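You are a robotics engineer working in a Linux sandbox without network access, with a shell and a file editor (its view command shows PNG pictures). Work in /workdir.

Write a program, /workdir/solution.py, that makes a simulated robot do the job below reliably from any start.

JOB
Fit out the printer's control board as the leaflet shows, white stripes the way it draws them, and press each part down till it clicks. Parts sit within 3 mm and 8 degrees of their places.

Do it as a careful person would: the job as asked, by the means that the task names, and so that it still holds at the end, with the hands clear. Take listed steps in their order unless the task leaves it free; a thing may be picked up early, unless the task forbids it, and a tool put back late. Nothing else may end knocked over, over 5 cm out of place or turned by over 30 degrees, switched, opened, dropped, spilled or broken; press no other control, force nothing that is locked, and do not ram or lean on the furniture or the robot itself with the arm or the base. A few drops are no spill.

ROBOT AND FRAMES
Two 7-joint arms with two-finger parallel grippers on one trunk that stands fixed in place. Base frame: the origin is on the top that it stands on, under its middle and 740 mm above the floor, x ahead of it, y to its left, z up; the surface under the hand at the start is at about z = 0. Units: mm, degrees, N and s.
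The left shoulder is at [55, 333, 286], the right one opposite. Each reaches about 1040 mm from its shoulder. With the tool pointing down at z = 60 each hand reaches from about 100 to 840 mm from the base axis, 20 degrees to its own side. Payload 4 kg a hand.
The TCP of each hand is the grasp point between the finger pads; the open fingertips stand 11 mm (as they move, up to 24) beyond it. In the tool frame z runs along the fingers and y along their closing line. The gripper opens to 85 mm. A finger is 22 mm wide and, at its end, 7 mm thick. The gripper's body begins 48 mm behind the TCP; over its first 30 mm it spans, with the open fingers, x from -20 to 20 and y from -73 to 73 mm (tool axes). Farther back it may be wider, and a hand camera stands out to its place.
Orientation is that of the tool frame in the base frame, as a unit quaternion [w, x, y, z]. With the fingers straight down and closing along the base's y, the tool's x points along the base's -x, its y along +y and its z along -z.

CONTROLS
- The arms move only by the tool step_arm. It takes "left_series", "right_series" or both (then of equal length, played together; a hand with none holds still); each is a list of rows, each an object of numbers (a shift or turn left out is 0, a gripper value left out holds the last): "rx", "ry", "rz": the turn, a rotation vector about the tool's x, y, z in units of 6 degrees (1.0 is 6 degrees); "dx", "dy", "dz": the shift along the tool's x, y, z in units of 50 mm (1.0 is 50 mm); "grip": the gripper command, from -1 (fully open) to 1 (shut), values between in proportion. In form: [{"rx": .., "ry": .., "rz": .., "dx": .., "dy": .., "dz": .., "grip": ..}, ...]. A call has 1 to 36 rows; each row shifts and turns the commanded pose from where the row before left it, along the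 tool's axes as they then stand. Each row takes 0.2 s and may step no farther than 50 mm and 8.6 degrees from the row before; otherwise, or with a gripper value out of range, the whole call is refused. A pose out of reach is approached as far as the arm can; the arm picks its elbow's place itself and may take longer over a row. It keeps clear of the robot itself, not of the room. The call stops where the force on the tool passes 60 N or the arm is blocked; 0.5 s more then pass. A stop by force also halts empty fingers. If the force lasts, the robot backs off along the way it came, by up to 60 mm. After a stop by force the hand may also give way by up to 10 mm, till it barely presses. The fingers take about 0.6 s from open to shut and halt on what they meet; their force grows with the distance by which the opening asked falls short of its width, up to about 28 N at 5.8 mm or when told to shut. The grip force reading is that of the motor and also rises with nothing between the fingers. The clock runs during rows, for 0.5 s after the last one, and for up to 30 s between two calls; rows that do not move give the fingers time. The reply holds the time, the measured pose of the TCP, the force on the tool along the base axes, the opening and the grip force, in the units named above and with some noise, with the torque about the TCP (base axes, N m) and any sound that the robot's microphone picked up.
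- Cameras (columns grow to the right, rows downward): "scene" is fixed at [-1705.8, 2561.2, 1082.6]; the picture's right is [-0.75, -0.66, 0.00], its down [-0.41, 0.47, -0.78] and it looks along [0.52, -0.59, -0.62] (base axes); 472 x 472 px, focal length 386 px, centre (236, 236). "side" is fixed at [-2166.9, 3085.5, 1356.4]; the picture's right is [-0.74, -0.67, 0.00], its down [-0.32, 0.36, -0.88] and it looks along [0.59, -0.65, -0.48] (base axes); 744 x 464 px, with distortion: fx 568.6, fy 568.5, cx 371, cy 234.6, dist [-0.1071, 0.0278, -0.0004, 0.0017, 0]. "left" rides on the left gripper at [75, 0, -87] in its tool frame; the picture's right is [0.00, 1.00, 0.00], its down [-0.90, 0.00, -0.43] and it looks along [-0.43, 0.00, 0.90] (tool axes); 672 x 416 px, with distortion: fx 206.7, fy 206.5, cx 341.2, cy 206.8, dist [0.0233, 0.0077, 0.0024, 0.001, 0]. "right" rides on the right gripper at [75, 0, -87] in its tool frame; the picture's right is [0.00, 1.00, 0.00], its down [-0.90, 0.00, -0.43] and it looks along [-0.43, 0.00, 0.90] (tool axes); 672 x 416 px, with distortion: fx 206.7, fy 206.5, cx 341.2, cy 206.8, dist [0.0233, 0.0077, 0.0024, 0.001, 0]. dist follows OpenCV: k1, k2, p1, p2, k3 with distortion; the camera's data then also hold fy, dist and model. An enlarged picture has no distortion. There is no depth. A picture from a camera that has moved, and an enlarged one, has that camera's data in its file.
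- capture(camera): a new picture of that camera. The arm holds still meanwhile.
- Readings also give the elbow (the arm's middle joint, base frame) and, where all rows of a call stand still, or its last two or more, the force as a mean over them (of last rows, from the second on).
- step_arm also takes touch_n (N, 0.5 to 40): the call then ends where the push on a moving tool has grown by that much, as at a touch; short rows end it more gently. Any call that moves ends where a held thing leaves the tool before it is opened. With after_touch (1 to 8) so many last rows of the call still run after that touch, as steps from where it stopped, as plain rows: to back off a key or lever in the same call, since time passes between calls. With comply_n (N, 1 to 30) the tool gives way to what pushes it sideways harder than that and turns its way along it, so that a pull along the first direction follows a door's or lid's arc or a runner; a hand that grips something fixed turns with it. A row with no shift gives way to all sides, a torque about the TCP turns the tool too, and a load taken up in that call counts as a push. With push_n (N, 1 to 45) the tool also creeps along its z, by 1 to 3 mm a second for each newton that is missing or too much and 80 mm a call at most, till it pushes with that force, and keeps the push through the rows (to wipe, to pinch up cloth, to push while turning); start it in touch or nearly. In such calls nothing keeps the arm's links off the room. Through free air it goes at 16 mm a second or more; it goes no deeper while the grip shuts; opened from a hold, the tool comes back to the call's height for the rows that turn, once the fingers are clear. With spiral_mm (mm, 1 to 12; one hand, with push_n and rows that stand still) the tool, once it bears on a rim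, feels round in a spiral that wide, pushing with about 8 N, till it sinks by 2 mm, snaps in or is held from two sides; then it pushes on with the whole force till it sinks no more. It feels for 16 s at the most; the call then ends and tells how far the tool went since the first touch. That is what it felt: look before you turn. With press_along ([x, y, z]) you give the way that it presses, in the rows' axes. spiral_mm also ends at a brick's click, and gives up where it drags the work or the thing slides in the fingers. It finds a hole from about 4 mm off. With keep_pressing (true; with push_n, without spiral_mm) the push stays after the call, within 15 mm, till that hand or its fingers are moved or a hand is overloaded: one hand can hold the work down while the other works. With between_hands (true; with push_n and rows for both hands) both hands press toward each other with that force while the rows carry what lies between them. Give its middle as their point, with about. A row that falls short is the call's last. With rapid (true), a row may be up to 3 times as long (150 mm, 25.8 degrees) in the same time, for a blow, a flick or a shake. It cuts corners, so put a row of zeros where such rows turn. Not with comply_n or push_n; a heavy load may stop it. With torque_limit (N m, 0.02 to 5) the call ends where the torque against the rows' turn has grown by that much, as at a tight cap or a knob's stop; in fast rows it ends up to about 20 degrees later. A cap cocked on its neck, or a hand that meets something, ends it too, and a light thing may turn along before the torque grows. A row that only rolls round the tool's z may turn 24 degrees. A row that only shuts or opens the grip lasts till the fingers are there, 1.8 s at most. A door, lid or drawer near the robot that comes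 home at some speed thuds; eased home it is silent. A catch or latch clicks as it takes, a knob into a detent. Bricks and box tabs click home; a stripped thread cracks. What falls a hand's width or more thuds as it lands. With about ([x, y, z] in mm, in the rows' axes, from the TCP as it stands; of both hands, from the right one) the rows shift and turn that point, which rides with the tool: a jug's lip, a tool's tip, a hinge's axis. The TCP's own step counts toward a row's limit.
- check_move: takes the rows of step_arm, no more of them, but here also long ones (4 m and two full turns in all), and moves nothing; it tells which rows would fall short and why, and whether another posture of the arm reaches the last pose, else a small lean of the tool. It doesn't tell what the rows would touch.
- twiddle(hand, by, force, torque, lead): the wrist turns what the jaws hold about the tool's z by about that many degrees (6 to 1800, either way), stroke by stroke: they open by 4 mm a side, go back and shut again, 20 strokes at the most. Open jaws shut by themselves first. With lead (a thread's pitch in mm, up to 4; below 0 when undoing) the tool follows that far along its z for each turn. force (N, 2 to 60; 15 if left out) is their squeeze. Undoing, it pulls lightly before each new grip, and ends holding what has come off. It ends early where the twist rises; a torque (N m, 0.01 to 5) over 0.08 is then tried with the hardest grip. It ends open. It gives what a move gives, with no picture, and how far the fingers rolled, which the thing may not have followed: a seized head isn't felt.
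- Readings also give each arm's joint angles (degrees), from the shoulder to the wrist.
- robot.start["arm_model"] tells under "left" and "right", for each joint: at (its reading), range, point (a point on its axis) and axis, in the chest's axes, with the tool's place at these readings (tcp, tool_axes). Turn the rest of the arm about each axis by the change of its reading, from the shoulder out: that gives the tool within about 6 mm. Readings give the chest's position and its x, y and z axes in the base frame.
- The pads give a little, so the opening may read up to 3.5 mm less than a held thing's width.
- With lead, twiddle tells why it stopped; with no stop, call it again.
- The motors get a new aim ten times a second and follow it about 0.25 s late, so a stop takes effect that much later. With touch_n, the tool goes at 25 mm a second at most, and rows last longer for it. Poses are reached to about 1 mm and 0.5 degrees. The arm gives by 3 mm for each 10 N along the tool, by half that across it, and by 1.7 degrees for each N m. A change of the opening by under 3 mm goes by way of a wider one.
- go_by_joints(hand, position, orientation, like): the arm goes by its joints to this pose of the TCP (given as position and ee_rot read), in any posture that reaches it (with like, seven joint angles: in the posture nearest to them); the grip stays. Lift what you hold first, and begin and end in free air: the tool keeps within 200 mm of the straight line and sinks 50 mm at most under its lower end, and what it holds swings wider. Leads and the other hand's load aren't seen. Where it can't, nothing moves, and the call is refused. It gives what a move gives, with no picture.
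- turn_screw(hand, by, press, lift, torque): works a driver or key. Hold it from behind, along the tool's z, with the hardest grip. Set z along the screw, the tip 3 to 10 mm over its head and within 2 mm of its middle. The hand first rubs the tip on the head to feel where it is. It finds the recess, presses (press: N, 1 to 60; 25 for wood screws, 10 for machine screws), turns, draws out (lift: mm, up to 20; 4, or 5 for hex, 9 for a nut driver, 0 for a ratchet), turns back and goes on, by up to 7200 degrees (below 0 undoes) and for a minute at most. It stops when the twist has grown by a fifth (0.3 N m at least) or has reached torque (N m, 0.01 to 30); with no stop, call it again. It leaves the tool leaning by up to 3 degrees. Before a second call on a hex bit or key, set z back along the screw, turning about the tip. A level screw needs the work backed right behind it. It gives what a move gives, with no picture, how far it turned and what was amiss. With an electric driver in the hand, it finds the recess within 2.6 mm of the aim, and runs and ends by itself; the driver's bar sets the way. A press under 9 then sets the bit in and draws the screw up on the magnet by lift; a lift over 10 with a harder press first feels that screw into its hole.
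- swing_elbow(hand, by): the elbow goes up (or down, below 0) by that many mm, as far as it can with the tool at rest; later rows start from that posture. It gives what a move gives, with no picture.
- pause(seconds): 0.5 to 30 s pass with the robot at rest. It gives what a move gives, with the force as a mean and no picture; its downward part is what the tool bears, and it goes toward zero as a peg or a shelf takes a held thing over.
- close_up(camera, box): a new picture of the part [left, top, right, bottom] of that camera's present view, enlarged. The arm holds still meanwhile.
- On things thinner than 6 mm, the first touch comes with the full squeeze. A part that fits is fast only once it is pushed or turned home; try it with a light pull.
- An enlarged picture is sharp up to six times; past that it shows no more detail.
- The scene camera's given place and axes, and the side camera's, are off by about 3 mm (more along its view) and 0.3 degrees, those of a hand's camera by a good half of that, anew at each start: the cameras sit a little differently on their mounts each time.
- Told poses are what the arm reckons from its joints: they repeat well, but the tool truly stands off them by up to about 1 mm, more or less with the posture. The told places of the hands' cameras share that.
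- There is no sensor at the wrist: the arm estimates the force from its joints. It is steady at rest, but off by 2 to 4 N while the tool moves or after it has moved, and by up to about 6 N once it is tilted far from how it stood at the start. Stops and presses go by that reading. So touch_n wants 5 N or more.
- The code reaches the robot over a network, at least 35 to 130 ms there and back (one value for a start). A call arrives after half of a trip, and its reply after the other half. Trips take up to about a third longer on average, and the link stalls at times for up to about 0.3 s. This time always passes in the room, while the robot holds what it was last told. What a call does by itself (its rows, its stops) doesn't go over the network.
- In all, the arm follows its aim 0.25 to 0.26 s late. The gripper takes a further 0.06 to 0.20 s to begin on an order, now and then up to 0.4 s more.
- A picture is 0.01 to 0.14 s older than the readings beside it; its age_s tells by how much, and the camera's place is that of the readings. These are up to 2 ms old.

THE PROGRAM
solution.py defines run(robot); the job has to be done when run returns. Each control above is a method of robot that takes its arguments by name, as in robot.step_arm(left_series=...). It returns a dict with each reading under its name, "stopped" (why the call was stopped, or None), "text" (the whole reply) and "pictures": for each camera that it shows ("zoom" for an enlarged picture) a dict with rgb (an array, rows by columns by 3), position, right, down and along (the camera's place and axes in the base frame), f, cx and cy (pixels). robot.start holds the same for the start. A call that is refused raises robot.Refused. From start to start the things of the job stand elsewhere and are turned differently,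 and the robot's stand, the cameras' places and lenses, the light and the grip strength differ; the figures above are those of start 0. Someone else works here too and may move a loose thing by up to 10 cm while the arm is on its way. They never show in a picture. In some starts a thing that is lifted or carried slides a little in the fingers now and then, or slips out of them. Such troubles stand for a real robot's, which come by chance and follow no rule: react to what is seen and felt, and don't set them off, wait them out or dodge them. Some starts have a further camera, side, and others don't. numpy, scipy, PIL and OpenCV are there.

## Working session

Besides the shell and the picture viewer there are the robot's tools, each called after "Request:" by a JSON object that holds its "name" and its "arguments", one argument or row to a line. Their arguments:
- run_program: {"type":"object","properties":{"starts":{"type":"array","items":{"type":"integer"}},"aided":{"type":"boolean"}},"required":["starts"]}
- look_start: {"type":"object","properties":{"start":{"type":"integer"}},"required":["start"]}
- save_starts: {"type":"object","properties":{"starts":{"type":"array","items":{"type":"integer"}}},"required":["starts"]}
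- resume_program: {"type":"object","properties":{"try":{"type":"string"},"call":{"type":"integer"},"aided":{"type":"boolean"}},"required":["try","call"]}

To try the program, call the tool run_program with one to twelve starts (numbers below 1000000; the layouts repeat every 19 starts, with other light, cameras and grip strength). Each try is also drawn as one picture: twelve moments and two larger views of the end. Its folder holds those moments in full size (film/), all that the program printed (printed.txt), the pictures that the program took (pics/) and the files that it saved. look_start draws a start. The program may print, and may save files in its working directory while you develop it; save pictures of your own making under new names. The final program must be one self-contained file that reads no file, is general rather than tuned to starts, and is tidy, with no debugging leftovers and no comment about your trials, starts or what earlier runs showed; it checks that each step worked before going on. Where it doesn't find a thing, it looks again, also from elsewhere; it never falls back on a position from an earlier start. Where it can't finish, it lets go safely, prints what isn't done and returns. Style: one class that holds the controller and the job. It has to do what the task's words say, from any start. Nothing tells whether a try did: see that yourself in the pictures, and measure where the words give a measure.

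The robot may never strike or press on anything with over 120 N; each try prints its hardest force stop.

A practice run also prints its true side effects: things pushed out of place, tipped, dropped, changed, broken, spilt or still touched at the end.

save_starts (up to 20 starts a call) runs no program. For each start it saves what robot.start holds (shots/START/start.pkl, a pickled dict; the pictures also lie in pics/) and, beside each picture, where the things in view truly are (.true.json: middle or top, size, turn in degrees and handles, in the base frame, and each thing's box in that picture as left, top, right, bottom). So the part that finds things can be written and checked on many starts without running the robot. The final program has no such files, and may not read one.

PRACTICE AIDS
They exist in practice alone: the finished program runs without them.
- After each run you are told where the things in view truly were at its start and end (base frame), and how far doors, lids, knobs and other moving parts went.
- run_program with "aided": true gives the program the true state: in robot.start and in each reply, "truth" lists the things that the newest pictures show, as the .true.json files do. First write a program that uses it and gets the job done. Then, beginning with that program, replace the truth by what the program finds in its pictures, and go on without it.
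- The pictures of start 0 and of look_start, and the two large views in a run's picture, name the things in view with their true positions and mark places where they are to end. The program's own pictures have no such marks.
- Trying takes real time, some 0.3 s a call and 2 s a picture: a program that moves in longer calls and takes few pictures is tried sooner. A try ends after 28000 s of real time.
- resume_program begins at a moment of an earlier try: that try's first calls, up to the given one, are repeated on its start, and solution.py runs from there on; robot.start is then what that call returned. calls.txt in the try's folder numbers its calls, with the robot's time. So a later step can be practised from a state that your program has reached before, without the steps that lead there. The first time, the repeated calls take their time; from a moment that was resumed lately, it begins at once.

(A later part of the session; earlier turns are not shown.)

View /workdir/pics/m.png

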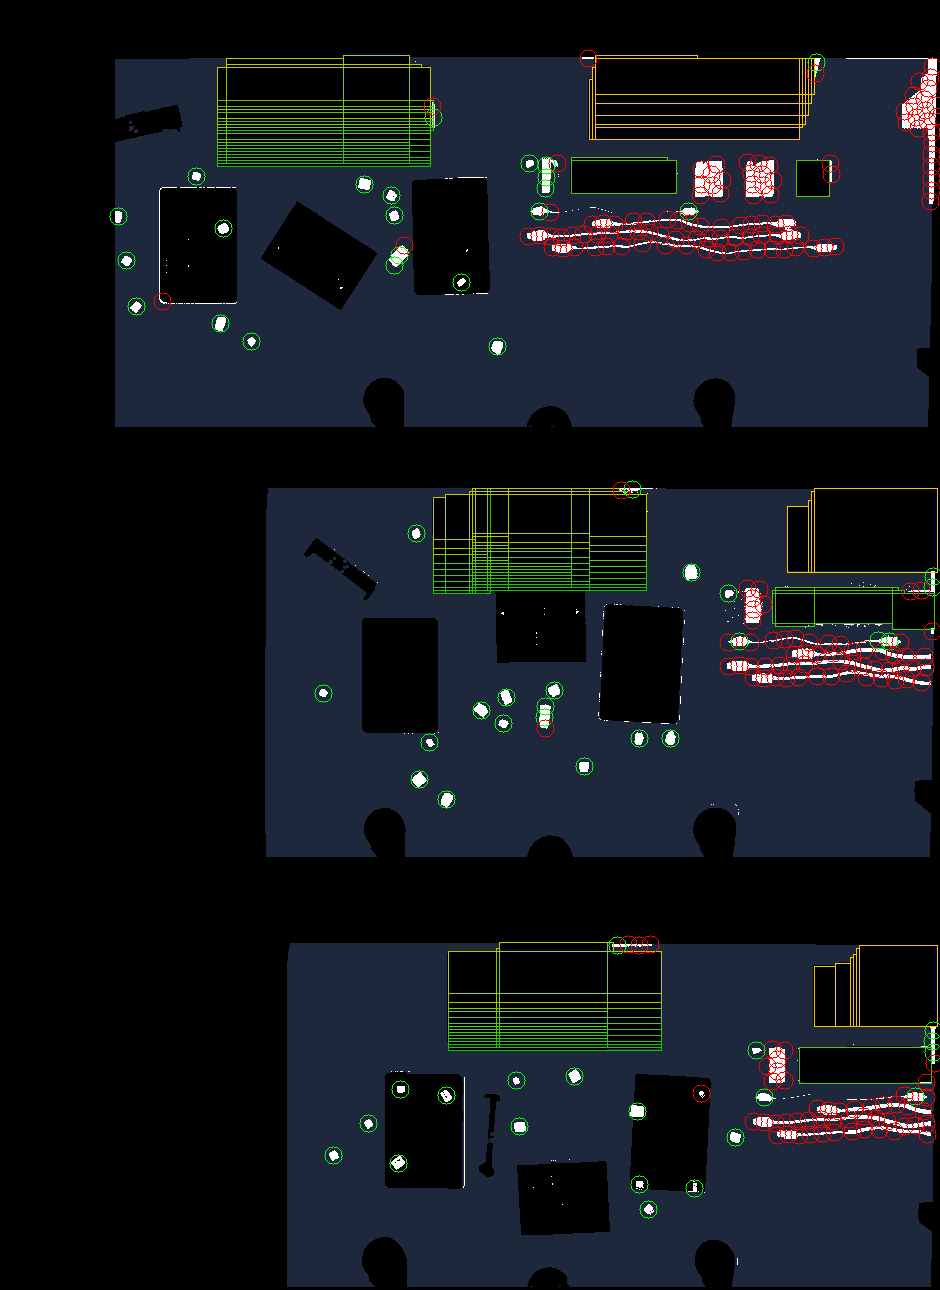

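```bash
cd /workdir; wc -l src/*.py dev/*.py; cat dev/build.sh
```

```text
    92 src/a_geom.py
    86 src/b_models.py
   188 src/c_fit.py
   171 src/d_arm.py
   179 src/e_paint.py
   117 src/f_match.py
   253 src/m_motion.py
    18 src/n_sight.py
   254 src/o_survey.py
    44 src/p_plan.py
    21 dev/bundle.py
    37 dev/dims.py
    33 dev/dims2.py
    23 dev/dv.py
    21 dev/ex1.py
    17 dev/ex2.py
    28 dev/ex3.py
    36 dev/ex4.py
    29 dev/ex5.py
    34 dev/kin0.py
    48 dev/lib0.py
     6 dev/mktruth.py
    14 dev/mont.py
    24 dev/o_id.py
    16 dev/o_loc.py
    21 dev/o_plan.py
    32 dev/o_sur.py
    23 dev/od.py
    57 dev/paints.py
    15 dev/rect.py
    77 dev/t1.py
    91 dev/t2.py
     4 dev/t3.py
    41 dev/t_lib.py
    31 dev/t_survey.py
     2 dev/truths.py
  2183 total
#!/bin/bash
# build.sh [dev files...]  -> solution.py
cd /workdir; cat src/[a-z]_*.py > solution.py; for f in "$@"; do cat dev/$f >> solution.py; done; python3 -m py_compile solution.py && python3 -c "import solution" && echo BUILT
```

```bash
cd /workdir; cat src/a_geom.py src/b_models.py src/c_fit.py
```

```text
import itertools
import math
from types import SimpleNamespace as Record

import cv2
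import numpy as np
from scipy import ndimage
from scipy.optimize import linear_sum_assignment
from scipy.spatial.transform import Rotation

# ------------------------------------------------------------------ geometry
# A pose is a 4 x 4 matrix. Lengths are in mm and angles in degrees.

X, Y, Z = np.eye(3)
CORNERS = np.array(list(itertools.product((0, 1), repeat=3)), bool)


def unit(v):
    v = np.asarray(v, float)
    return v / (np.linalg.norm(v, axis=-1, keepdims=True) + 1e-12)


def turn(axis, degrees):
    return Rotation.from_rotvec(unit(axis) * math.radians(degrees)).as_matrix()


def pose(position=(0, 0, 0), rotation=None):
    result = np.eye(4)
    result[:3, 3] = position
    if rotation is not None:
        result[:3, :3] = rotation
    return result


def inverse(frame):
    return pose(-frame[:3, :3].T @ frame[:3, 3], frame[:3, :3].T)


def carry(frame, points):
    return np.asarray(points, float) @ frame[:3, :3].T + frame[:3, 3]


def shifted(frame, by):
    return pose(frame[:3, 3] + by, frame[:3, :3])


def turn_between(a, b):
    """Rotation vector, in base axes, that turns pose a to pose b."""
    return Rotation.from_matrix(b[:3, :3] @ a[:3, :3].T).as_rotvec(degrees=True)


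def apart(a, b):
    """Distance and angle between two poses."""
    return np.linalg.norm(b[:3, 3] - a[:3, 3]), np.linalg.norm(turn_between(a, b))


def angle(a, b):
    return math.degrees(math.acos(np.clip(unit(a) @ unit(b), -1, 1)))


def aligning(a, b):
    """The shortest rotation that takes direction a to direction b."""
    axis = np.cross(a, b)
    if np.linalg.norm(axis) < 1e-9:
        axis = np.cross(a, (0.6, 0.0, 0.8))
    return turn(axis, angle(a, b))


def box(paint, width, depth, bottom, top, x=0.0, y=0.0, radius=0.0):
    """A box of a model; a radius below 0 marks one whose edges are not to be measured."""
    return paint, (x - width / 2, y - depth / 2, bottom), (x + width / 2, y + depth / 2, top), radius


def model(boxes):
    paints, low, high, radii = zip(*boxes)
    low, high = np.array(low, float), np.array(high, float)
    return Record(paints=paints, low=low, high=high, radii=np.array(radii, float), boxes=list(boxes),
                  corners=np.where(CORNERS[None], high[:, None], low[:, None]).reshape(-1, 3),
                  middle=(low.min(0) + high.max(0)) / 2, size=high.max(0) - low.min(0))


def cast(shape, origin, rays):
    """Where rays first meet a model: distance (inf for a miss), box and face."""
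    reciprocal = (1 / np.where(np.abs(rays) < 1e-9, 1e-9, rays)).T[..., None]
    origin = np.reshape(origin, (-1, 3)).T[..., None]
    a, b = (shape.low.T[:, None] - origin) * reciprocal, (shape.high.T[:, None] - origin) * reciprocal
    enter, leave = np.minimum(a, b), np.maximum(a, b).min(0)
    distance = enter.max(0)
    distance[(distance > leave) | (leave < 0)] = np.inf
    which, each = distance.argmin(1), np.arange(len(rays))
    axis = enter[:, each, which].argmax(0)
    return distance[each, which], which, 2 * axis + (rays[each, axis] < 0)

# ------------------------------------------------------------------ the things of the job
# A part's frame has its origin in the middle of the face that it sits on, z up, and is turned like
# the board's frame when the part is fitted: x to the right and y to the back, as on the leaflet.

PCB_TOP, SOCKET_TOP, PIN_LENGTH = 21.6, 30.6, 6.0


def module(width, length, pins, pitch, row):
    """What motor drivers and the processor share: header, circuit board, stripe and pins."""
    return [box('black', width, length, 0, 4.4), box('own', width, length, 4.4, 6),
            box('white', width - 0.1, 4.35, 6, 6.1, y=length / 2 - 2.2)] + [
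        box('brass', 1, 1.7, -PIN_LENGTH, 0, x, (k - (pins - 1) / 2) * pitch, radius=-1)
        for x in (-row, row) for k in range(pins)]


def blades(width, places):
    return [box('brass', 1, width, -PIN_LENGTH + 0.7, 0, x, y) for x, y in places] + [
        box('brass', 0.6, width - 1, -PIN_LENGTH, -PIN_LENGTH + 0.7, x, y, radius=-1) for x, y in places]


def kind(looks, body, extras=(), turns=1):
    """looks: what a camera sees; body: where fingers may hold it; turns: its symmetry about z."""
    return Record(looks=model(looks), body=model([body]), solid=model([body, *extras]),
                  turns=[pose(rotation=turn(Z, 360 * k / turns)) for k in range(turns)])


FINS = (-5.55, -1.85, 1.85, 5.55)
BRIDGE_LEGS = [box('own', 14, 35, 0, 33, x) for x in (-72, 72)]
KINDS = {
    'motor driver': kind(
        module(19, 25, 8, 2.75, 6.35) + [box('black', 8, 8, 6, 6.6, y=-2), box('black', 6.8, 6.8, 6.6, 8, y=-2, radius=-1)],
        box('', 19, 25, 0, 6), [box('', 8, 8, 6, 8, y=-2), box('', 13.7, 21, -PIN_LENGTH, 0)]),
    'heat sink': kind(
        [box('own', 13, 13, 0, 4)] + [box('own', 1.9, 1.9, 4, 13, x, y) for x in FINS for y in FINS],
        box('', 13, 13, 0, 13), turns=4),
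    'processor module': kind(
        module(22, 42, 14, 2.75, 7.7) + [box('own', 14, 17, 6, 8.3, y=-0.5), box('steel', 14, 17, 8.3, 8.6, y=-0.5)],
        box('', 22, 42, 0, 6), [box('', 14, 17, 6, 8.6, y=-0.5), box('', 16.4, 38, -PIN_LENGTH, 0)]),
    'relay': kind(
        [box('own', 19, 22, 0, 18, radius=0.7)] + blades(5.2, [(x, y) for x in (-5, 5) for y in (-4.4, 4.4)]),
        box('', 19, 22, 0, 18), [box('', 11, 14, -PIN_LENGTH, 0)], turns=2),
    'fuse': kind(
        [box('own', 5.3, 19, 0, 12.5, radius=0.6), box('own or white', 5.4, 9, 3, 9.5, radius=-1)]
        + blades(5.5, [(0, -4.55), (0, 4.55)]),
        box('', 5.3, 19, 0, 12.5), [box('', 1, 14.6, -PIN_LENGTH, 0)], turns=2),
    'terminal plug': kind(
        [box('own', 16, 16, 0, 17, radius=0.7), box('white', 14.2, 3.3, 17, 17.2, y=-5.7)]
        + [box('black', 4.7, 0.2, 5, 11.1, x, -8) for x in (-3.8, 3.8)]
        + [box('steel', 4.2, 4.2, 17, 17.2, x, 1, radius=-1) for x in (-3.8, 3.8)]
        + blades(6, [(-3.75, 0), (3.75, 0)]),
        box('', 16, 16, 0, 17), [box('', 8.5, 6, -PIN_LENGTH, 0)]),
    'fan bridge': kind(
        [box('own', 162, 44, 33, 37), box('black', 40, 40, 37, 47)] + BRIDGE_LEGS,
        box('', 162, 44, 33, 37), [box('', 40, 40, 37, 47)] + BRIDGE_LEGS, turns=2),
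}

DRIVER_PLACES = {'purple': -48, 'green': -16, 'red': 16, 'orange': 48}

# The leaflet's steps in their order: colour, kind and seat on the board of each part.
STEPS = [
    [(colour, 'motor driver', (x, 30, SOCKET_TOP)) for colour, x in DRIVER_PLACES.items()],
    [(colour, 'heat sink', (x, 28, SOCKET_TOP + 6)) for colour, x in DRIVER_PLACES.items()],
    [('blue', 'processor module', (0, -27, SOCKET_TOP))],
    [('yellow', 'relay', (36, -27, SOCKET_TOP))],
    [('blue', 'fuse', (-34, -27, SOCKET_TOP)), ('red', 'fuse', (-62, -27, SOCKET_TOP))],
    [('grey', 'terminal plug', (70, -9, SOCKET_TOP)), ('green', 'terminal plug', (70, -42, SOCKET_TOP))],
    [('pale', 'fan bridge', (0, 30, PCB_TOP))],
]

SOCKETS = [box('black', width, depth, PCB_TOP, SOCKET_TOP, x, y) for width, depth, x, y in (
    *((19, 25, x, 30) for x in DRIVER_PLACES.values()), (7, 20, -62, -27), (7, 20, -34, -27),
    (22, 42, 0, -27), (19, 22, 36, -27), (16, 16, 70, -9), (16, 16, 70, -42))]
BOARD = model([box('steel', 200, 144, 0, 13, radius=-1), box('green or glare', 176, 120, PCB_TOP - 1.6, PCB_TOP), *SOCKETS,
               box('black', 8, 8, PCB_TOP, 33, -76, -5, radius=-1),
               *(box('brass', 6, 6, PCB_TOP, 41, x, 30, radius=-1) for x in (-73, 73))])


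def tray(holders):
    return model([box('tray', 160, 230, 0, 4, radius=-1), *(box('tray', 160, 4, 4, 14, 0, y) for y in (-113, 113)),
                  *(box('tray', 4, 230, 4, 14, x) for x in (-78, 78)),
                  *(box('black', width, depth, 4, 13, x, y) for width, depth, x, y in holders)])


TRAYS = [tray((19, 25, x, y) for x in (-28, 20) for y in (-30, 22)),
         tray([(19, 22, 18, 22), (22, 42, -36, 2), (16, 16, 50, -20), (16, 16, 50, -66), (7, 20, -36, -61), (7, 20, 8, -61)])]

# ------------------------------------------------------------------ pictures
# A view holds a picture, its camera's pose (x right, y down, z along) and its lens.

def project(view, points):
    local = (np.asarray(points, float) - view.pose[:3, 3]) @ view.pose[:3, :3]
    depth = np.maximum(local[..., 2], 1.0)
    x, y = local[..., 0] / depth, local[..., 1] / depth
    if view.dist is not None:
        k1, k2, p1, p2, k3 = view.dist
        r2 = np.minimum(x * x + y * y, 6.0)
        radial = 1 + r2 * (k1 + r2 * (k2 + r2 * k3))
        x, y = (x * radial + 2 * p1 * x * y + p2 * (r2 + 2 * x * x),
                y * radial + p1 * (r2 + 2 * y * y) + 2 * p2 * x * y)
    return np.stack([view.cx + view.fx * x, view.cy + view.fy * y], -1)


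def rays_through(view, pixels):
    pixels = np.asarray(pixels, float)
    local = np.stack([(pixels[..., 0] - view.cx) / view.fx, (pixels[..., 1] - view.cy) / view.fy,
                      np.ones(pixels.shape[:-1])], -1)
    return unit(local @ view.pose[:3, :3].T)


def pixel_size(view, point):
    return np.linalg.norm(point - view.pose[:3, 3]) / view.fx


def inside(view, pixels, margin=0.0):
    rows, columns = view.rgb.shape[:2]
    return ((pixels >= margin) & (pixels <= (columns - 1 - margin, rows - 1 - margin))).all(-1)


def sample(image, pixels):
    """Bilinear samples of an image at a two-dimensional array of pixel positions."""
    pixels = pixels.astype(np.float32)
    return cv2.remap(image, pixels[..., 0], pixels[..., 1], cv2.INTER_LINEAR, borderMode=cv2.BORDER_REPLICATE)


def hidden(view, points, occluders):
    """Which points lie behind one of the (model, pose) pairs."""
    result = np.zeros(len(points), bool)
    for shape, frame in occluders:
        back = inverse(frame)
        eye = carry(back, view.pose[:3, 3])
        result |= cast(shape, eye, carry(back, points) - eye)[0] < 1
    return result


def visible_edges(view, shape, frame, occluders=()):
    """Points on the edges of a model that a view shows, with the face on either side of each."""
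    eye = carry(inverse(frame), view.pose[:3, 3])
    pixel = pixel_size(view, carry(frame, shape.middle))
    owner, axis, corner = np.nonzero((shape.radii >= 0)[:, None, None] & ~CORNERS.T)
    radius, along = shape.radii[owner, None], np.eye(3)[axis]
    outward = np.where(CORNERS[corner], 1.0, -1.0) * (1 - along)
    middles = (shape.low + shape.high)[owner] / 2 + outward * ((shape.high - shape.low)[owner] / 2 - radius)
    lengths = (shape.high - shape.low)[owner, axis] - 2 * radius[:, 0] - 5 * pixel
    facing = ((eye - middles) * outward > 0).sum(1)
    tangent = np.cross(along, eye - middles)
    middles += radius * unit(np.where(facing[:, None] == 1, tangent * np.sign((tangent * outward).sum(1))[:, None], outward))
    counts = np.clip(lengths / (6 * pixel), 1, 24).astype(int) * ((facing > 0) & (lengths > 0))
    edge = np.repeat(np.arange(len(counts)), counts)
    steps = ((np.arange(len(edge)) - (np.cumsum(counts) - counts)[edge] + 0.5) / counts[edge] - 0.5) * lengths[edge]
    points, along, owner = middles[edge] + steps[:, None] * along[edge], along[edge], owner[edge]
    rays = points - eye
    reach = np.linalg.norm(rays, axis=1)
    across = np.cross(along, unit(rays))
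    keep = (np.linalg.norm(across, axis=1) > 0.25) & inside(view, project(view, carry(frame, points)), 4)
    across = unit(across)
    slack = shape.radii[owner]
    distance, which, _ = cast(shape, eye, unit(rays))
    keep &= (distance > reach - 0.3) | (which == owner)
    sides = []
    for sign in (-1, 1):
        beside = points + sign * across * (0.7 * pixel + 0.6 * slack)[:, None]
        distance, which, face = cast(shape, eye, unit(beside - eye))
        sides.append(np.where(np.isfinite(distance), 6 * which + face, -1))
        keep &= ~hidden(view, carry(frame, points + sign * across * 5 * pixel), occluders)
    paints = np.array(shape.paints + ('',))
    alike = paints[sides[0] // 6] == paints[sides[1] // 6]
    keep &= ~(alike & (sides[0] % 6 == sides[1] % 6))
    return Record(points=points[keep], across=across[keep], sides=np.array(sides).T[keep],
                  weight=np.where(alike, 0.3, 1.0)[keep], pixel=pixel)


def face_colours(view, shape, frame, occluders=()):
    """The median colour that the view has on each face of a model; NaN where none is seen."""
    outline = project(view, carry(frame, shape.corners))
    rows, columns = view.rgb.shape[:2]
    low = np.clip(outline.min(0), 0, (columns - 2, rows - 2))
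    high = np.clip(outline.max(0), low + 1, (columns - 1, rows - 1))
    grid = np.stack(np.meshgrid(*np.linspace(low, high, 44).T), -1)
    rays = rays_through(view, grid).reshape(-1, 3)
    distance, which, face = cast(shape, carry(inverse(frame), view.pose[:3, 3]), rays @ frame[:3, :3])
    seen = np.isfinite(distance)
    seen[seen] = ~hidden(view, view.pose[:3, 3] + rays[seen] * distance[seen, None], occluders)
    colours = sample(view.rgb, grid).reshape(-1, 3)[seen]
    kinds = np.unique(shape.paints, return_inverse=True)[1]
    groups = (6 * kinds[which] + face)[seen]
    table = np.full((6 * len(kinds) + 1, 3), np.nan)
    every = (6 * kinds[:, None] + np.arange(6)).ravel()
    for group in np.unique(groups):
        table[:-1][every == group] = np.median(colours[groups == group], 0)
    return table


def match_edges(view, shape, frame, reach, occluders=()):
    """For each visible edge point, the picture's edge within reach (mm) across it."""
    edges = visible_edges(view, shape, frame, occluders)
    if len(edges.points) < 4:
        return None
    start = project(view, carry(frame, edges.points))
    normal = unit(project(view, carry(frame, edges.points + 0.1 * edges.across)) - start)
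    span = max(3, round(reach / edges.pixel))
    steps = np.arange(-span - 3, span + 4)
    line = start[:, None] + steps[:, None] * normal[:, None]
    tangent = (normal[:, ::-1] * (1, -1))[:, None]
    profile = sum(sample(view.rgb, line + k * tangent) for k in (-1.5, 0, 1.5)) / 3
    slope = ndimage.gaussian_filter1d(profile, 1.0, axis=1, order=1, mode='nearest')
    colours = face_colours(view, shape, frame, occluders)[edges.sides]
    colours = np.where(np.isnan(colours), profile[:, [0, -1]], colours)
    expected = unit(colours[:, 1] - colours[:, 0])
    strength = np.maximum(np.einsum('nkc,nc->nk', slope, expected), 0)
    peak = (strength >= np.roll(strength, 1, 1)) & (strength > np.roll(strength, -1, 1)) & (abs(steps) <= span)
    best = (peak * np.sqrt(strength) * np.exp(-0.7 * (steps / span) ** 2)).argmax(1).clip(1, len(steps) - 2)
    each = np.arange(len(best))
    before, at, after = (strength[each, best + k] for k in (-1, 0, 1))
    offset = steps[best] + np.clip((before - after) / (2 * np.minimum(before - 2 * at + after, -1e-6)), -1, 1)
    edges.normal, edges.view = normal, view
    edges.target = (start * normal).sum(1) + offset
    edges.found = peak[each, best] * np.clip(at / 4.0, 0, 1)
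    return edges


def edge_errors(edges, frame):
    return (project(edges.view, carry(frame, edges.points)) * edges.normal).sum(1) - edges.target


def refine(views, shape, frame, freedom=(30, 30, 30, 30, 30, 30), reaches=(1.5, 1.0, 0.6, 0.4), occluders=()):
    """Fits a model's pose to the edges in the views.

    freedom is how far the pose may be off: mm along and degrees about the base axes.
    Returns the pose and the share of the model's edges that the pictures bear out.
    """
    centre = carry(frame, shape.middle)
    about = carry(frame, shape.middle + (shape.size + 4) * (np.array(list(np.ndindex(7, 7, 3))) / (6, 6, 2) - 0.5))
    occluders = [one for one in occluders if any(hidden(view, about, [one]).any() for view in views)]

    def moved(step):
        rotation = Rotation.from_rotvec(step[3:], degrees=True).as_matrix()
        return pose(centre + step[:3] - rotation @ centre, rotation) @ frame

    step, support, prior = np.zeros(6), 0.0, 1 / np.square(freedom)
    for reach in reaches:
        found = [match_edges(view, shape, moved(step), reach, occluders) for view in views]
        found = [edges for edges in found if edges is not None]
        if not found:
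            return frame, 0.0

        def errors(step):
            return np.concatenate([edge_errors(edges, moved(step)) for edges in found])

        wanted = np.concatenate([edges.weight for edges in found])
        weight = wanted * np.concatenate([edges.found for edges in found])
        pixel = np.concatenate([np.full(len(edges.weight), edges.pixel) for edges in found])
        error = errors(step)
        jacobian = np.stack([(errors(step + 0.01 * d) - error) / 0.01 for d in np.eye(6)], 1)
        change = np.zeros(6)
        for scale in (0.6, 0.4, 0.3, 0.2, 0.2):
            spread = np.maximum(scale * reach / pixel, 0.6)
            trust = 0.15 * weight / (1 + ((error + jacobian @ change) / spread) ** 2)
            change = -np.linalg.solve(jacobian.T @ (trust[:, None] * jacobian) + np.diag(prior),
                                      jacobian.T @ (trust * error) + prior * step)
        step += change
        support = weight @ (abs(errors(step)) < np.maximum(1.3, 0.25 / pixel)) / wanted.sum()
    return moved(step), float(support)



def line_support(view, lines, blur):
    """How strong the picture's edge is along each line; lines is an array (..., 2, 3) of end points."""
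    ends = project(view, lines).reshape(-1, 2, 2)
    spots = ends[:, :1] + np.linspace(0, 1, 8)[:, None] * (ends[:, 1:] - ends[:, :1])
    normal = blur * unit((ends[:, 1:] - ends[:, :1])[..., ::-1] * (1, -1))
    image = cv2.GaussianBlur(view.rgb, (0, 0), blur)
    step = (sample(image, spots + normal) - sample(image, spots - normal)) * inside(view, spots)[..., None]
    return np.sqrt(np.linalg.norm(step.mean(1), axis=1)).reshape(lines.shape[:-2])
```

```bash
cd /workdir; cat src/d_arm.py src/e_paint.py
```

```text
# ------------------------------------------------------------------ arms and collisions

DOWN = np.diag([-1.0, 1.0, -1.0])
SWIVELS = (0, -25, 25, -50, 50)
PAD_WIDTH, PAD_LENGTH = 22.0, 37.5


def fingertip(gap):
    """How far the fingertips stand beyond the TCP at an opening."""
    return 24.3 - 57.15 + math.sqrt(57.15 ** 2 - (gap / 2 - 5.5) ** 2)


def hand_model(gap, play=0.0):
    """The gripper with its camera and wrist, in the tool frame, as it opens from gap by play."""
    tip, half, more = fingertip(gap), gap / 2 + play / 4, play / 2
    boxes = [box('hand', 40, 88, -100, -48), box('hand', 76, 76, -150, -100), box('hand', 26, 32, -122, -84, x=-44),
             box('hand', 36, 28, -118, -83, x=80), box('hand', 30, 90, -165, -130, x=53), box('hand', 92, 92, -355, -150)]
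    for side in (-1, 1):
        boxes += [box('pad', PAD_WIDTH, 7 + more, tip - PAD_LENGTH, tip, y=side * (half + 3.5)),
                  box('pad', 16, 6.5 + more, tip - PAD_LENGTH, tip - 6, y=side * (half + 10.25)),
                  box('finger', 30, 32 + more, tip - 56, tip - PAD_LENGTH, y=side * (half + 16)),
                  box('finger', 40, 56, tip - 102, tip - 56, y=side * (41 + gap / 12))]
    return model(boxes)


def finger_model(gap):
    """What the hand's own camera sees of it."""
    return model([one for one in hand_model(gap).boxes if one[0] != 'hand'])


def joint_frames(points, axes, angles):
    """For rows of joint angles, the motion of each link from where it is with all joints at zero."""
    angles = np.atleast_2d(angles)
    frames, frame = [], np.eye(4)
    for point, axis, column in zip(points, axes, angles.T):
        step = np.tile(np.eye(4), (len(angles), 1, 1))
        step[:, :3, :3] = Rotation.from_rotvec(np.outer(column, axis), degrees=True).as_matrix()
        step[:, :3, 3] = point - step[:, :3, :3] @ point
        frame = frame @ step
        frames.append(frame)
    return frames


def read_arm(start, hand):
    """An arm's joints and tool in the base frame, with all joints at zero."""
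    told = start['arm_model'][hand]
    chest = pose(start['chest position'], Rotation.from_matrix(np.transpose(start['chest axes'])).as_matrix())
    points, axes = carry(chest, told['point']), unit(told['axis']) @ chest[:3, :3].T
    frames = [frame[0] for frame in joint_frames(points, axes, -np.array(told['at']))]
    tool = chest @ pose(told['tcp'], Rotation.from_matrix(np.transpose(told['tool_axes'])).as_matrix())
    arm = Record(points=np.array([carry(frame, point) for frame, point in zip(frames, points)]),
                 axes=np.array([frame[:3, :3] @ axis for frame, axis in zip(frames, axes)]),
                 tool=frames[-1] @ tool, limits=np.array(told['range'], float))
    arm.shoulder = np.append(arm.points[0, :2], arm.points[1, 2])
    arm.senses = np.sign(arm.axes[range(7), [2, 1, 2, 1, 2, 1, 2]])
    arm.bends = np.linspace(arm.limits[3, 1], arm.limits[3, 0], 144)
    arm.spans = {}
    for swivel in SWIVELS:
        angles = np.zeros((len(arm.bends), 4))
        angles[:, 2], angles[:, 3] = swivel, arm.bends
        arm.spans[swivel] = joint_frames(arm.points, arm.axes, angles)[3][:, :3] @ np.append(arm.points[5], 1) - arm.shoulder
    return arm


def arm_places(arm, angles):
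    """Tool poses, elbows and wrists for rows of joint angles."""
    frames = joint_frames(arm.points, arm.axes, angles)
    return (frames[6] @ arm.tool, frames[2][:, :3] @ np.append(arm.points[3], 1),
            frames[4][:, :3] @ np.append(arm.points[5], 1))


def postures(arm, tools):
    """Elbow-up joint angles that reach each tool pose, and how awkward each is (inf: out of reach)."""
    tools = np.reshape(tools, (-1, 4, 4))
    wrist = tools[:, :3] @ np.append(carry(inverse(arm.tool), arm.points[5]), 1) - arm.shoulder
    reach = np.linalg.norm(wrist, axis=1)
    results = []
    for swivel, spans in arm.spans.items():
        lengths = np.linalg.norm(spans, axis=1)
        x, y, z = (np.interp(reach, lengths, column) for column in spans.T)
        raised = np.arccos(np.clip(wrist[:, 2] / np.hypot(x, z), -1, 1))
        heading = np.arctan2(wrist[:, 1], wrist[:, 0]) - np.arctan2(y, np.hypot(x, z) * np.sin(raised))
        angles = np.zeros((len(tools), 7))
        angles[:, :2] = np.degrees([heading, raised - np.arctan2(x, z)]).T * arm.senses[:2]
        angles[:, 2], angles[:, 3] = swivel, np.interp(reach, lengths, arm.bends)
        forearm = joint_frames(arm.points, arm.axes, angles[:, :4])[3][:, :3, :3]
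        rest = forearm.transpose(0, 2, 1) @ tools[:, :3, :3] @ arm.tool[:3, :3].T
        for sign in (1, -1):
            angles[:, 4:] = arm.senses[4:] * np.degrees([
                np.arctan2(sign * rest[:, 1, 2], sign * rest[:, 0, 2]), sign * np.arccos(np.clip(rest[:, 2, 2], -1, 1)),
                np.arctan2(sign * rest[:, 2, 1], -sign * rest[:, 2, 0])]).T
            results.append(angles.copy())
    angles = np.stack(results, 1)
    spare = np.minimum(angles - arm.limits[:, 0], arm.limits[:, 1] - angles)
    awkward = (np.square(np.maximum(0, 1 - spare / (25, 25, 25, 14, 30, 20, 30))).sum(2) * 4
               + abs(angles[..., 2]) / 60 + np.square(angles[..., 4] / 130) + (angles[..., 5] < 0) * 0.5
               + 4 * np.square(np.maximum(0, 1 - abs(angles[..., 5]) / 30))
               + 4 * np.square(np.maximum(0, 1 - angles[..., 3] / 40)))
    awkward[(spare < 4).any(2) | (angles[..., 3] < 14)] = np.inf
    return angles, awkward


def solids(shape, frames, margins):
    """A model's boxes at each of some poses, as oriented boxes that want a margin round them."""
    frames = np.reshape(frames, (-1, 1, 4, 4))
    middles = np.column_stack([(shape.low + shape.high) / 2, np.ones(len(shape.low))])
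    centres = (frames[..., :3, :] @ middles[..., None])[..., 0]
    count = centres.shape[:2]
    return (centres, np.broadcast_to(frames[..., :3, :3], (*count, 3, 3)),
            np.broadcast_to((shape.high - shape.low) / 2, (*count, 3)), np.broadcast_to(margins, count))


def rods(starts, ends, radius, margin):
    """Oriented boxes round the links from starts to ends."""
    along = unit(ends - starts)
    side = unit(np.cross(along, (0.01, 0.02, 1.0)))
    halves = np.column_stack([np.full((len(along), 2), radius), np.linalg.norm(ends - starts, axis=1) / 2 + radius])
    return (((starts + ends) / 2)[:, None], np.stack([side, np.cross(along, side), along], -1)[:, None],
            halves[:, None], np.full((len(along), 1), margin))


def together(groups):
    return tuple(np.concatenate(arrays, 1) for arrays in zip(*groups))


def clearance(bodies, obstacles, enough=8.0):
    """For each set of bodies, the least room (up to enough) beyond the margins to the obstacles."""
    centres, axes, halves, margins = bodies
    extent = (abs(axes) @ halves[..., None])[..., 0] + margins[..., None] + enough
    far_centres, far_axes, far_halves, far_margins = (array[0] for array in obstacles)
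    far_extent = (abs(far_axes) @ far_halves[..., None])[..., 0] + far_margins[:, None]
    about = ((far_centres + far_extent > (centres - extent).min((0, 1), initial=np.inf))
             & (far_centres - far_extent < (centres + extent).max((0, 1), initial=-np.inf))).all(1)
    far_centres, far_axes, far_halves, far_margins, far_extent = (
        array[about] for array in (far_centres, far_axes, far_halves, far_margins, far_extent))
    near = np.ones((*margins.shape, len(far_margins)), bool)
    for k in range(3):
        near &= abs(centres[..., k, None] - far_centres[:, k]) < extent[..., k, None] + far_extent[:, k]
    row, body, other = np.nonzero(near)
    own = axes[row, body].transpose(0, 2, 1)
    turned, offset = own @ far_axes[other], (own @ (far_centres[other] - centres[row, body])[..., None])[..., 0]
    theirs = turned.transpose(0, 2, 1)
    lines = np.concatenate([np.broadcast_to(np.eye(3), theirs.shape), theirs] + [np.cross(axis, theirs) for axis in np.eye(3)], 1)
    lengths = np.linalg.norm(lines, axis=2)
    gaps = (abs(lines @ offset[..., None]) - abs(lines) @ halves[row, body][..., None]
            - abs(lines @ turned) @ far_halves[other][..., None])[..., 0]
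    gaps = np.where(lengths > 1e-3, gaps / np.maximum(lengths, 1e-3), -np.inf).max(1, initial=-np.inf)
    result = np.full(len(centres), enough)
    np.minimum.at(result, row, gaps - margins[row, body] - far_margins[other])
    return result



def grasps(body):
    """The ways to pinch a part's body: tool poses in its frame, widths, and a cost for a poor hold."""
    tools, widths, costs = [], [], []
    for axis, sign, lean in itertools.product(np.flatnonzero(body.size[:2] < 60), (1, -1), range(-180, 180, 15)):
        width, length, height = body.size[[axis, 1 - axis, 2]]
        closing = sign * np.eye(3)[axis]
        axes = np.column_stack([np.cross(closing, -Z), closing, -Z]) @ turn(Y, lean)
        along, up = (line.ravel() for line in np.meshgrid(*(np.arange(0.25, size, 0.5) - size / 2 for size in (length, height))))
        face = (np.outer(along, np.eye(3)[1 - axis]) + np.outer(up, Z)) @ axes
        for side, depth in itertools.product(range(-9, 10, 3), np.arange(-6, min(12, face[:, 2].max() + 2), 0.7)):
            pinched = (abs(face[:, 0] - side) < PAD_WIDTH / 2) & (face[:, 2] < depth)
            area = pinched.sum() / 4
            if area > 14:
                tools.append(pose(body.middle + axes @ (side, 0, depth - fingertip(width)), axes))
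                widths.append(width)
                costs.append(120 / area + abs(along[pinched].mean()) / 3 + abs(side) / 30 + 0.3 * axis)
    return Record(tools=np.array(tools), widths=np.array(widths), costs=np.array(costs))


# ------------------------------------------------------------------ colours
# Tones are hue, saturation and brightness, balanced so that the bench and the lightest things keep their colours.

BENCH_COLOUR, LIGHT_COLOUR = np.array([0.762, 0.895, 1.0]), np.array([1.6, 1.555, 1.43])
ANY_HUE = (-180, 360)
PAINTS = {
    'bench': ((192, 217), (0.15, 0.32), (0.3, 1.35)),
    'blue': ((205, 232), (0.34, 2), (0.3, 9)),
    'green': ((110, 170), (0.2, 2), (0.15, 9)),
    'red': ((-15, 11), (0.25, 2), (0.2, 9)),
    'orange': ((12, 33), (0.38, 2), (0.2, 9)),
    'yellow': ((35, 60), (0.42, 2), (0.4, 9)),
    'purple': ((245, 295), (0.2, 2), (0.15, 9)),
    'brass': ((28, 62), (0.08, 0.6), (0.45, 9)),
    'tray': ((20, 65), (0.055, 0.28), (0.6, 9)),
    'black': (ANY_HUE, (-1, 0.2), (-1, 0.58)),
    'grey': (ANY_HUE, (-1, 0.11), (0.45, 1.35)),
    'pale': (ANY_HUE, (-1, 0.11), (0.7, 1.8)),
    'steel': (ANY_HUE, (-1, 0.14), (0.45, 9)),
    'glare': (ANY_HUE, (-1, 0.24), (0.7, 9)),
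    'white': (ANY_HUE, (-1, 0.16), (1.15, 9)),
}


def anchor_colours(views):
    """The commonest bluish colour in some pictures, and that of their lightest things."""
    logs = np.log(np.vstack([view.rgb[::8, ::8].reshape(-1, 3) for view in views]) + 6)
    tints, blueness = logs - logs.mean(1, keepdims=True), logs[:, 2] - logs[:, 0]
    colour = np.median(logs[blueness > np.percentile(blueness, 80)], 0)
    for _ in range(5):
        alike = (np.linalg.norm(tints - colour + colour.mean(), axis=1) < 0.06) & (abs(logs.mean(1) - colour.mean()) < 0.4)
        colour = np.median(logs[alike], 0)
    lightest = logs[np.argsort(logs.mean(1))[int(0.95 * len(logs)):]]
    return np.exp(colour), np.exp(np.median(lightest, 0))


def tones_of(view, anchors):
    bench, light = anchors
    colours = cv2.GaussianBlur(view.rgb, (0, 0), 0.7) + 6
    gains = np.log(BENCH_COLOUR / bench), np.log(LIGHT_COLOUR / light)
    lightness = np.clip((colours.mean(2, keepdims=True) - bench.mean()) / (light.mean() - bench.mean()), 0, 1)
    balanced = (colours * np.exp(gains[0] + lightness * (gains[1] - gains[0]))).astype(np.float32)
    tones = cv2.cvtColor(balanced, cv2.COLOR_RGB2HSV)
    tones[..., 0] = (tones[..., 0] + 35) % 360 - 35
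    return tones


def share(tones, paint):
    """How well each pixel's tone suits a paint, from 0 to 1."""
    if ' or ' in paint:
        return np.maximum.reduce([share(tones, one) for one in paint.split(' or ')])
    result = 1.0
    for k, ((low, high), softness) in enumerate(zip(PAINTS[paint], (10, 0.06, 0.2))):
        result = result * np.clip(np.minimum(tones[..., k] - low, high - tones[..., k]) / softness + 0.5, 0, 1)
    return result


def paint_of(name, colour):
    return name.replace('own', colour)


def silhouette(view, shape, frame, margin, boxes=None):
    """The pixels that a model's boxes, grown by a margin, cover."""
    mask = np.zeros(view.rgb.shape[:2], np.uint8)
    grown = carry(frame, shape.corners.reshape(-1, 8, 3) + margin * (2 * CORNERS - 1))
    for corners in grown if boxes is None else grown[boxes]:
        if ((corners - view.pose[:3, 3]) @ view.pose[:3, 2]).max() > 20:
            cv2.fillConvexPoly(mask, cv2.convexHull(project(view, corners).clip(-2e4, 2e4).astype(np.int32)), 1)
    return mask.view(bool)


# ------------------------------------------------------------------ the plan of the bench
# A plan is an array with a row for each CELL mm along y and a column for each along x.

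CELL = 2.0
PLAN_X, PLAN_Y = np.arange(0, 860, CELL), np.arange(-780, 1100, CELL)


def plan_to_picture(view, height):
    lens = np.array([[view.fx, 0, view.cx], [0, view.fy, view.cy], [0, 0, 1]])
    return lens @ inverse(view.pose)[:3] @ np.array([[CELL, 0, PLAN_X[0]], [0, CELL, PLAN_Y[0]], [0, 0, height], [0, 0, 1]])


def plan_of(view, image, height):
    """An image of a view laid on the level plane at a height; NaN where it doesn't reach."""
    return cv2.warpPerspective(image.astype(np.float32), plan_to_picture(view, height), (len(PLAN_X), len(PLAN_Y)),
                               flags=cv2.INTER_LINEAR | cv2.WARP_INVERSE_MAP, borderValue=np.nan)


def paint_plan(views, paint, height):
    """How much of a paint the views show, on average, at each place at a height."""
    total, count = 0.0, 1e-3
    for view in views:
        plan = plan_of(view, share(view.tones, paint), height)
        total, count = total + np.nan_to_num(plan), count + np.isfinite(plan)
    return (total / count).astype(np.float32)


def locate(views, shape, colour):
    """Some poses at which a big flat model, with bare bench round it, matches the paints from above, and how well."""
    ring = 8.0
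    step = 2 * CELL
    reach = math.ceil((np.hypot(*shape.size[:2]) / 2 + ring) / step)
    line = np.arange(-2 * reach, 2 * reach + 1) * CELL
    spots = np.stack([*np.meshgrid(line, line), np.full((len(line),) * 2, 100.0)], -1)
    distance, which, _ = cast(shape, spots.reshape(-1, 3), np.tile(-Z, (spots[..., 0].size, 1)))
    paints = np.where(np.isfinite(distance), np.array([paint_of(name, colour) for name in shape.paints])[which], '')
    paints[(paints == '') & (abs(spots[..., :2]) < shape.size[:2] / 2 + ring).all(-1).ravel()] = 'bench'
    layers = []
    for paint in set(paints) - {''}:
        mask = paints == paint
        height = np.median(np.maximum(0, 100 - distance[mask]))
        layers.append((cv2.pyrDown(paint_plan(views, paint, height)), mask.reshape(len(line), -1) / np.float32(mask.sum() ** 0.75)))
    yaws, scores, found = np.arange(0, 360, 5), [], []
    for yaw in yaws:
        rotation = cv2.getRotationMatrix2D((2 * reach, 2 * reach), -int(yaw), 1)
        scores.append(sum(cv2.filter2D(plan, -1, cv2.pyrDown(cv2.warpAffine(kernel, rotation, kernel.shape)),
                                       borderType=cv2.BORDER_CONSTANT) for plan, kernel in layers))
    scores = np.array(scores) * 4 / sum(kernel.sum() for _, kernel in layers)
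    while len(found) < 3:
        k, row, column = np.unravel_index(scores.argmax(), scores.shape)
        found.append((pose((PLAN_X[2 * column], PLAN_Y[2 * row], 0), turn(Z, yaws[k])), scores.max()))
        scores[:, max(0, row - 20):row + 20, max(0, column - 20):column + 20] = 0
    return found


def rectangles(mask):
    """Covers a mask with rectangles: first row, first column, rows and columns of each."""
    left = mask.copy()
    for row, column in np.argwhere(mask):
        if left[row, column]:
            columns = np.argmin(np.append(mask[row, column:], False))
            rows = np.argmin(np.append(mask[row:, column:column + columns].all(1), False))
            left[row:row + rows, column:column + columns] = False
            yield row, column, rows, columns


def opened(mask, size):
    """The parts of a plan's mask that are at least so many mm wide."""
    square = np.ones((int(size / CELL) | 1,) * 2, np.uint8)
    return cv2.morphologyEx(mask.astype(np.uint8), cv2.MORPH_OPEN, square).view(bool)


def boxes_over(heights):
    """Boxes that cover a plan of heights."""
    heights, step = ndimage.maximum_filter(heights, 3)[1::3, 1::3], 3 * CELL
    levels = (0, 14, 24, 40, 60, 85, 110, 140, 170, 200, 235, 275, 360)
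    return [box('', columns * step, rows * step, 0, top, PLAN_X[1] + (column + (columns - 1) / 2) * step,
                PLAN_Y[1] + (row + (rows - 1) / 2) * step)
            for below, top in zip(levels, levels[1:]) if ((heights > below) & (heights <= top)).any()
            for row, column, rows, columns in rectangles(heights > below)]


def big_heights(big, board):
    """How tall the big things of a plan may be. The one that stands by the board is the leaflet, which leans back."""
    heights = np.maximum(110 * big, 360 * ndimage.binary_dilation(opened(big, 100), iterations=15, mask=big))
    patches, count = ndimage.label(big)
    if count and board is not None:
        nearness = 1 / (100 + np.hypot(PLAN_X - board[0, 3], PLAN_Y[:, None] - board[1, 3])) ** 2
        leaflet = patches == 1 + np.argmax(ndimage.sum(nearness, patches, range(1, count + 1)))
        index = np.arange(len(PLAN_X))
        depth = CELL * (index - np.maximum.accumulate(np.where(leaflet, 0, index), 1))
        heights = np.where(leaflet, np.minimum(2.05 * depth + 5, 275), heights)
    return heights


def bench_outline(bare):
    """From the plan of bare bench: the plan of the whole bench top, and the pose of the wall behind it."""
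    patches = ndimage.label(opened(bare, 14))[0]
    rows, columns = np.nonzero((patches > 0) & (np.bincount(patches.ravel())[patches] * CELL ** 2 > 12000))
    hull = cv2.convexHull(np.column_stack([columns, rows]).astype(np.int32))[:, 0]
    sides = np.roll(hull, -1, 0) - hull
    far = (sides[:, 1] - 5 * abs(sides[:, 0])).argmax()
    slope = sides[far, 0] / sides[far, 1]
    corner = round(hull[far, 0] - slope * hull[far, 1])
    top = cv2.fillConvexPoly(np.zeros(bare.shape, np.uint8), cv2.convexHull(np.vstack([hull, (corner, 0)]).astype(np.int32)), 1)
    return ndimage.binary_erosion(top, iterations=3), pose((PLAN_X[0] + CELL * corner, PLAN_Y[0], 0), turn(Z, -math.degrees(slope)))
```

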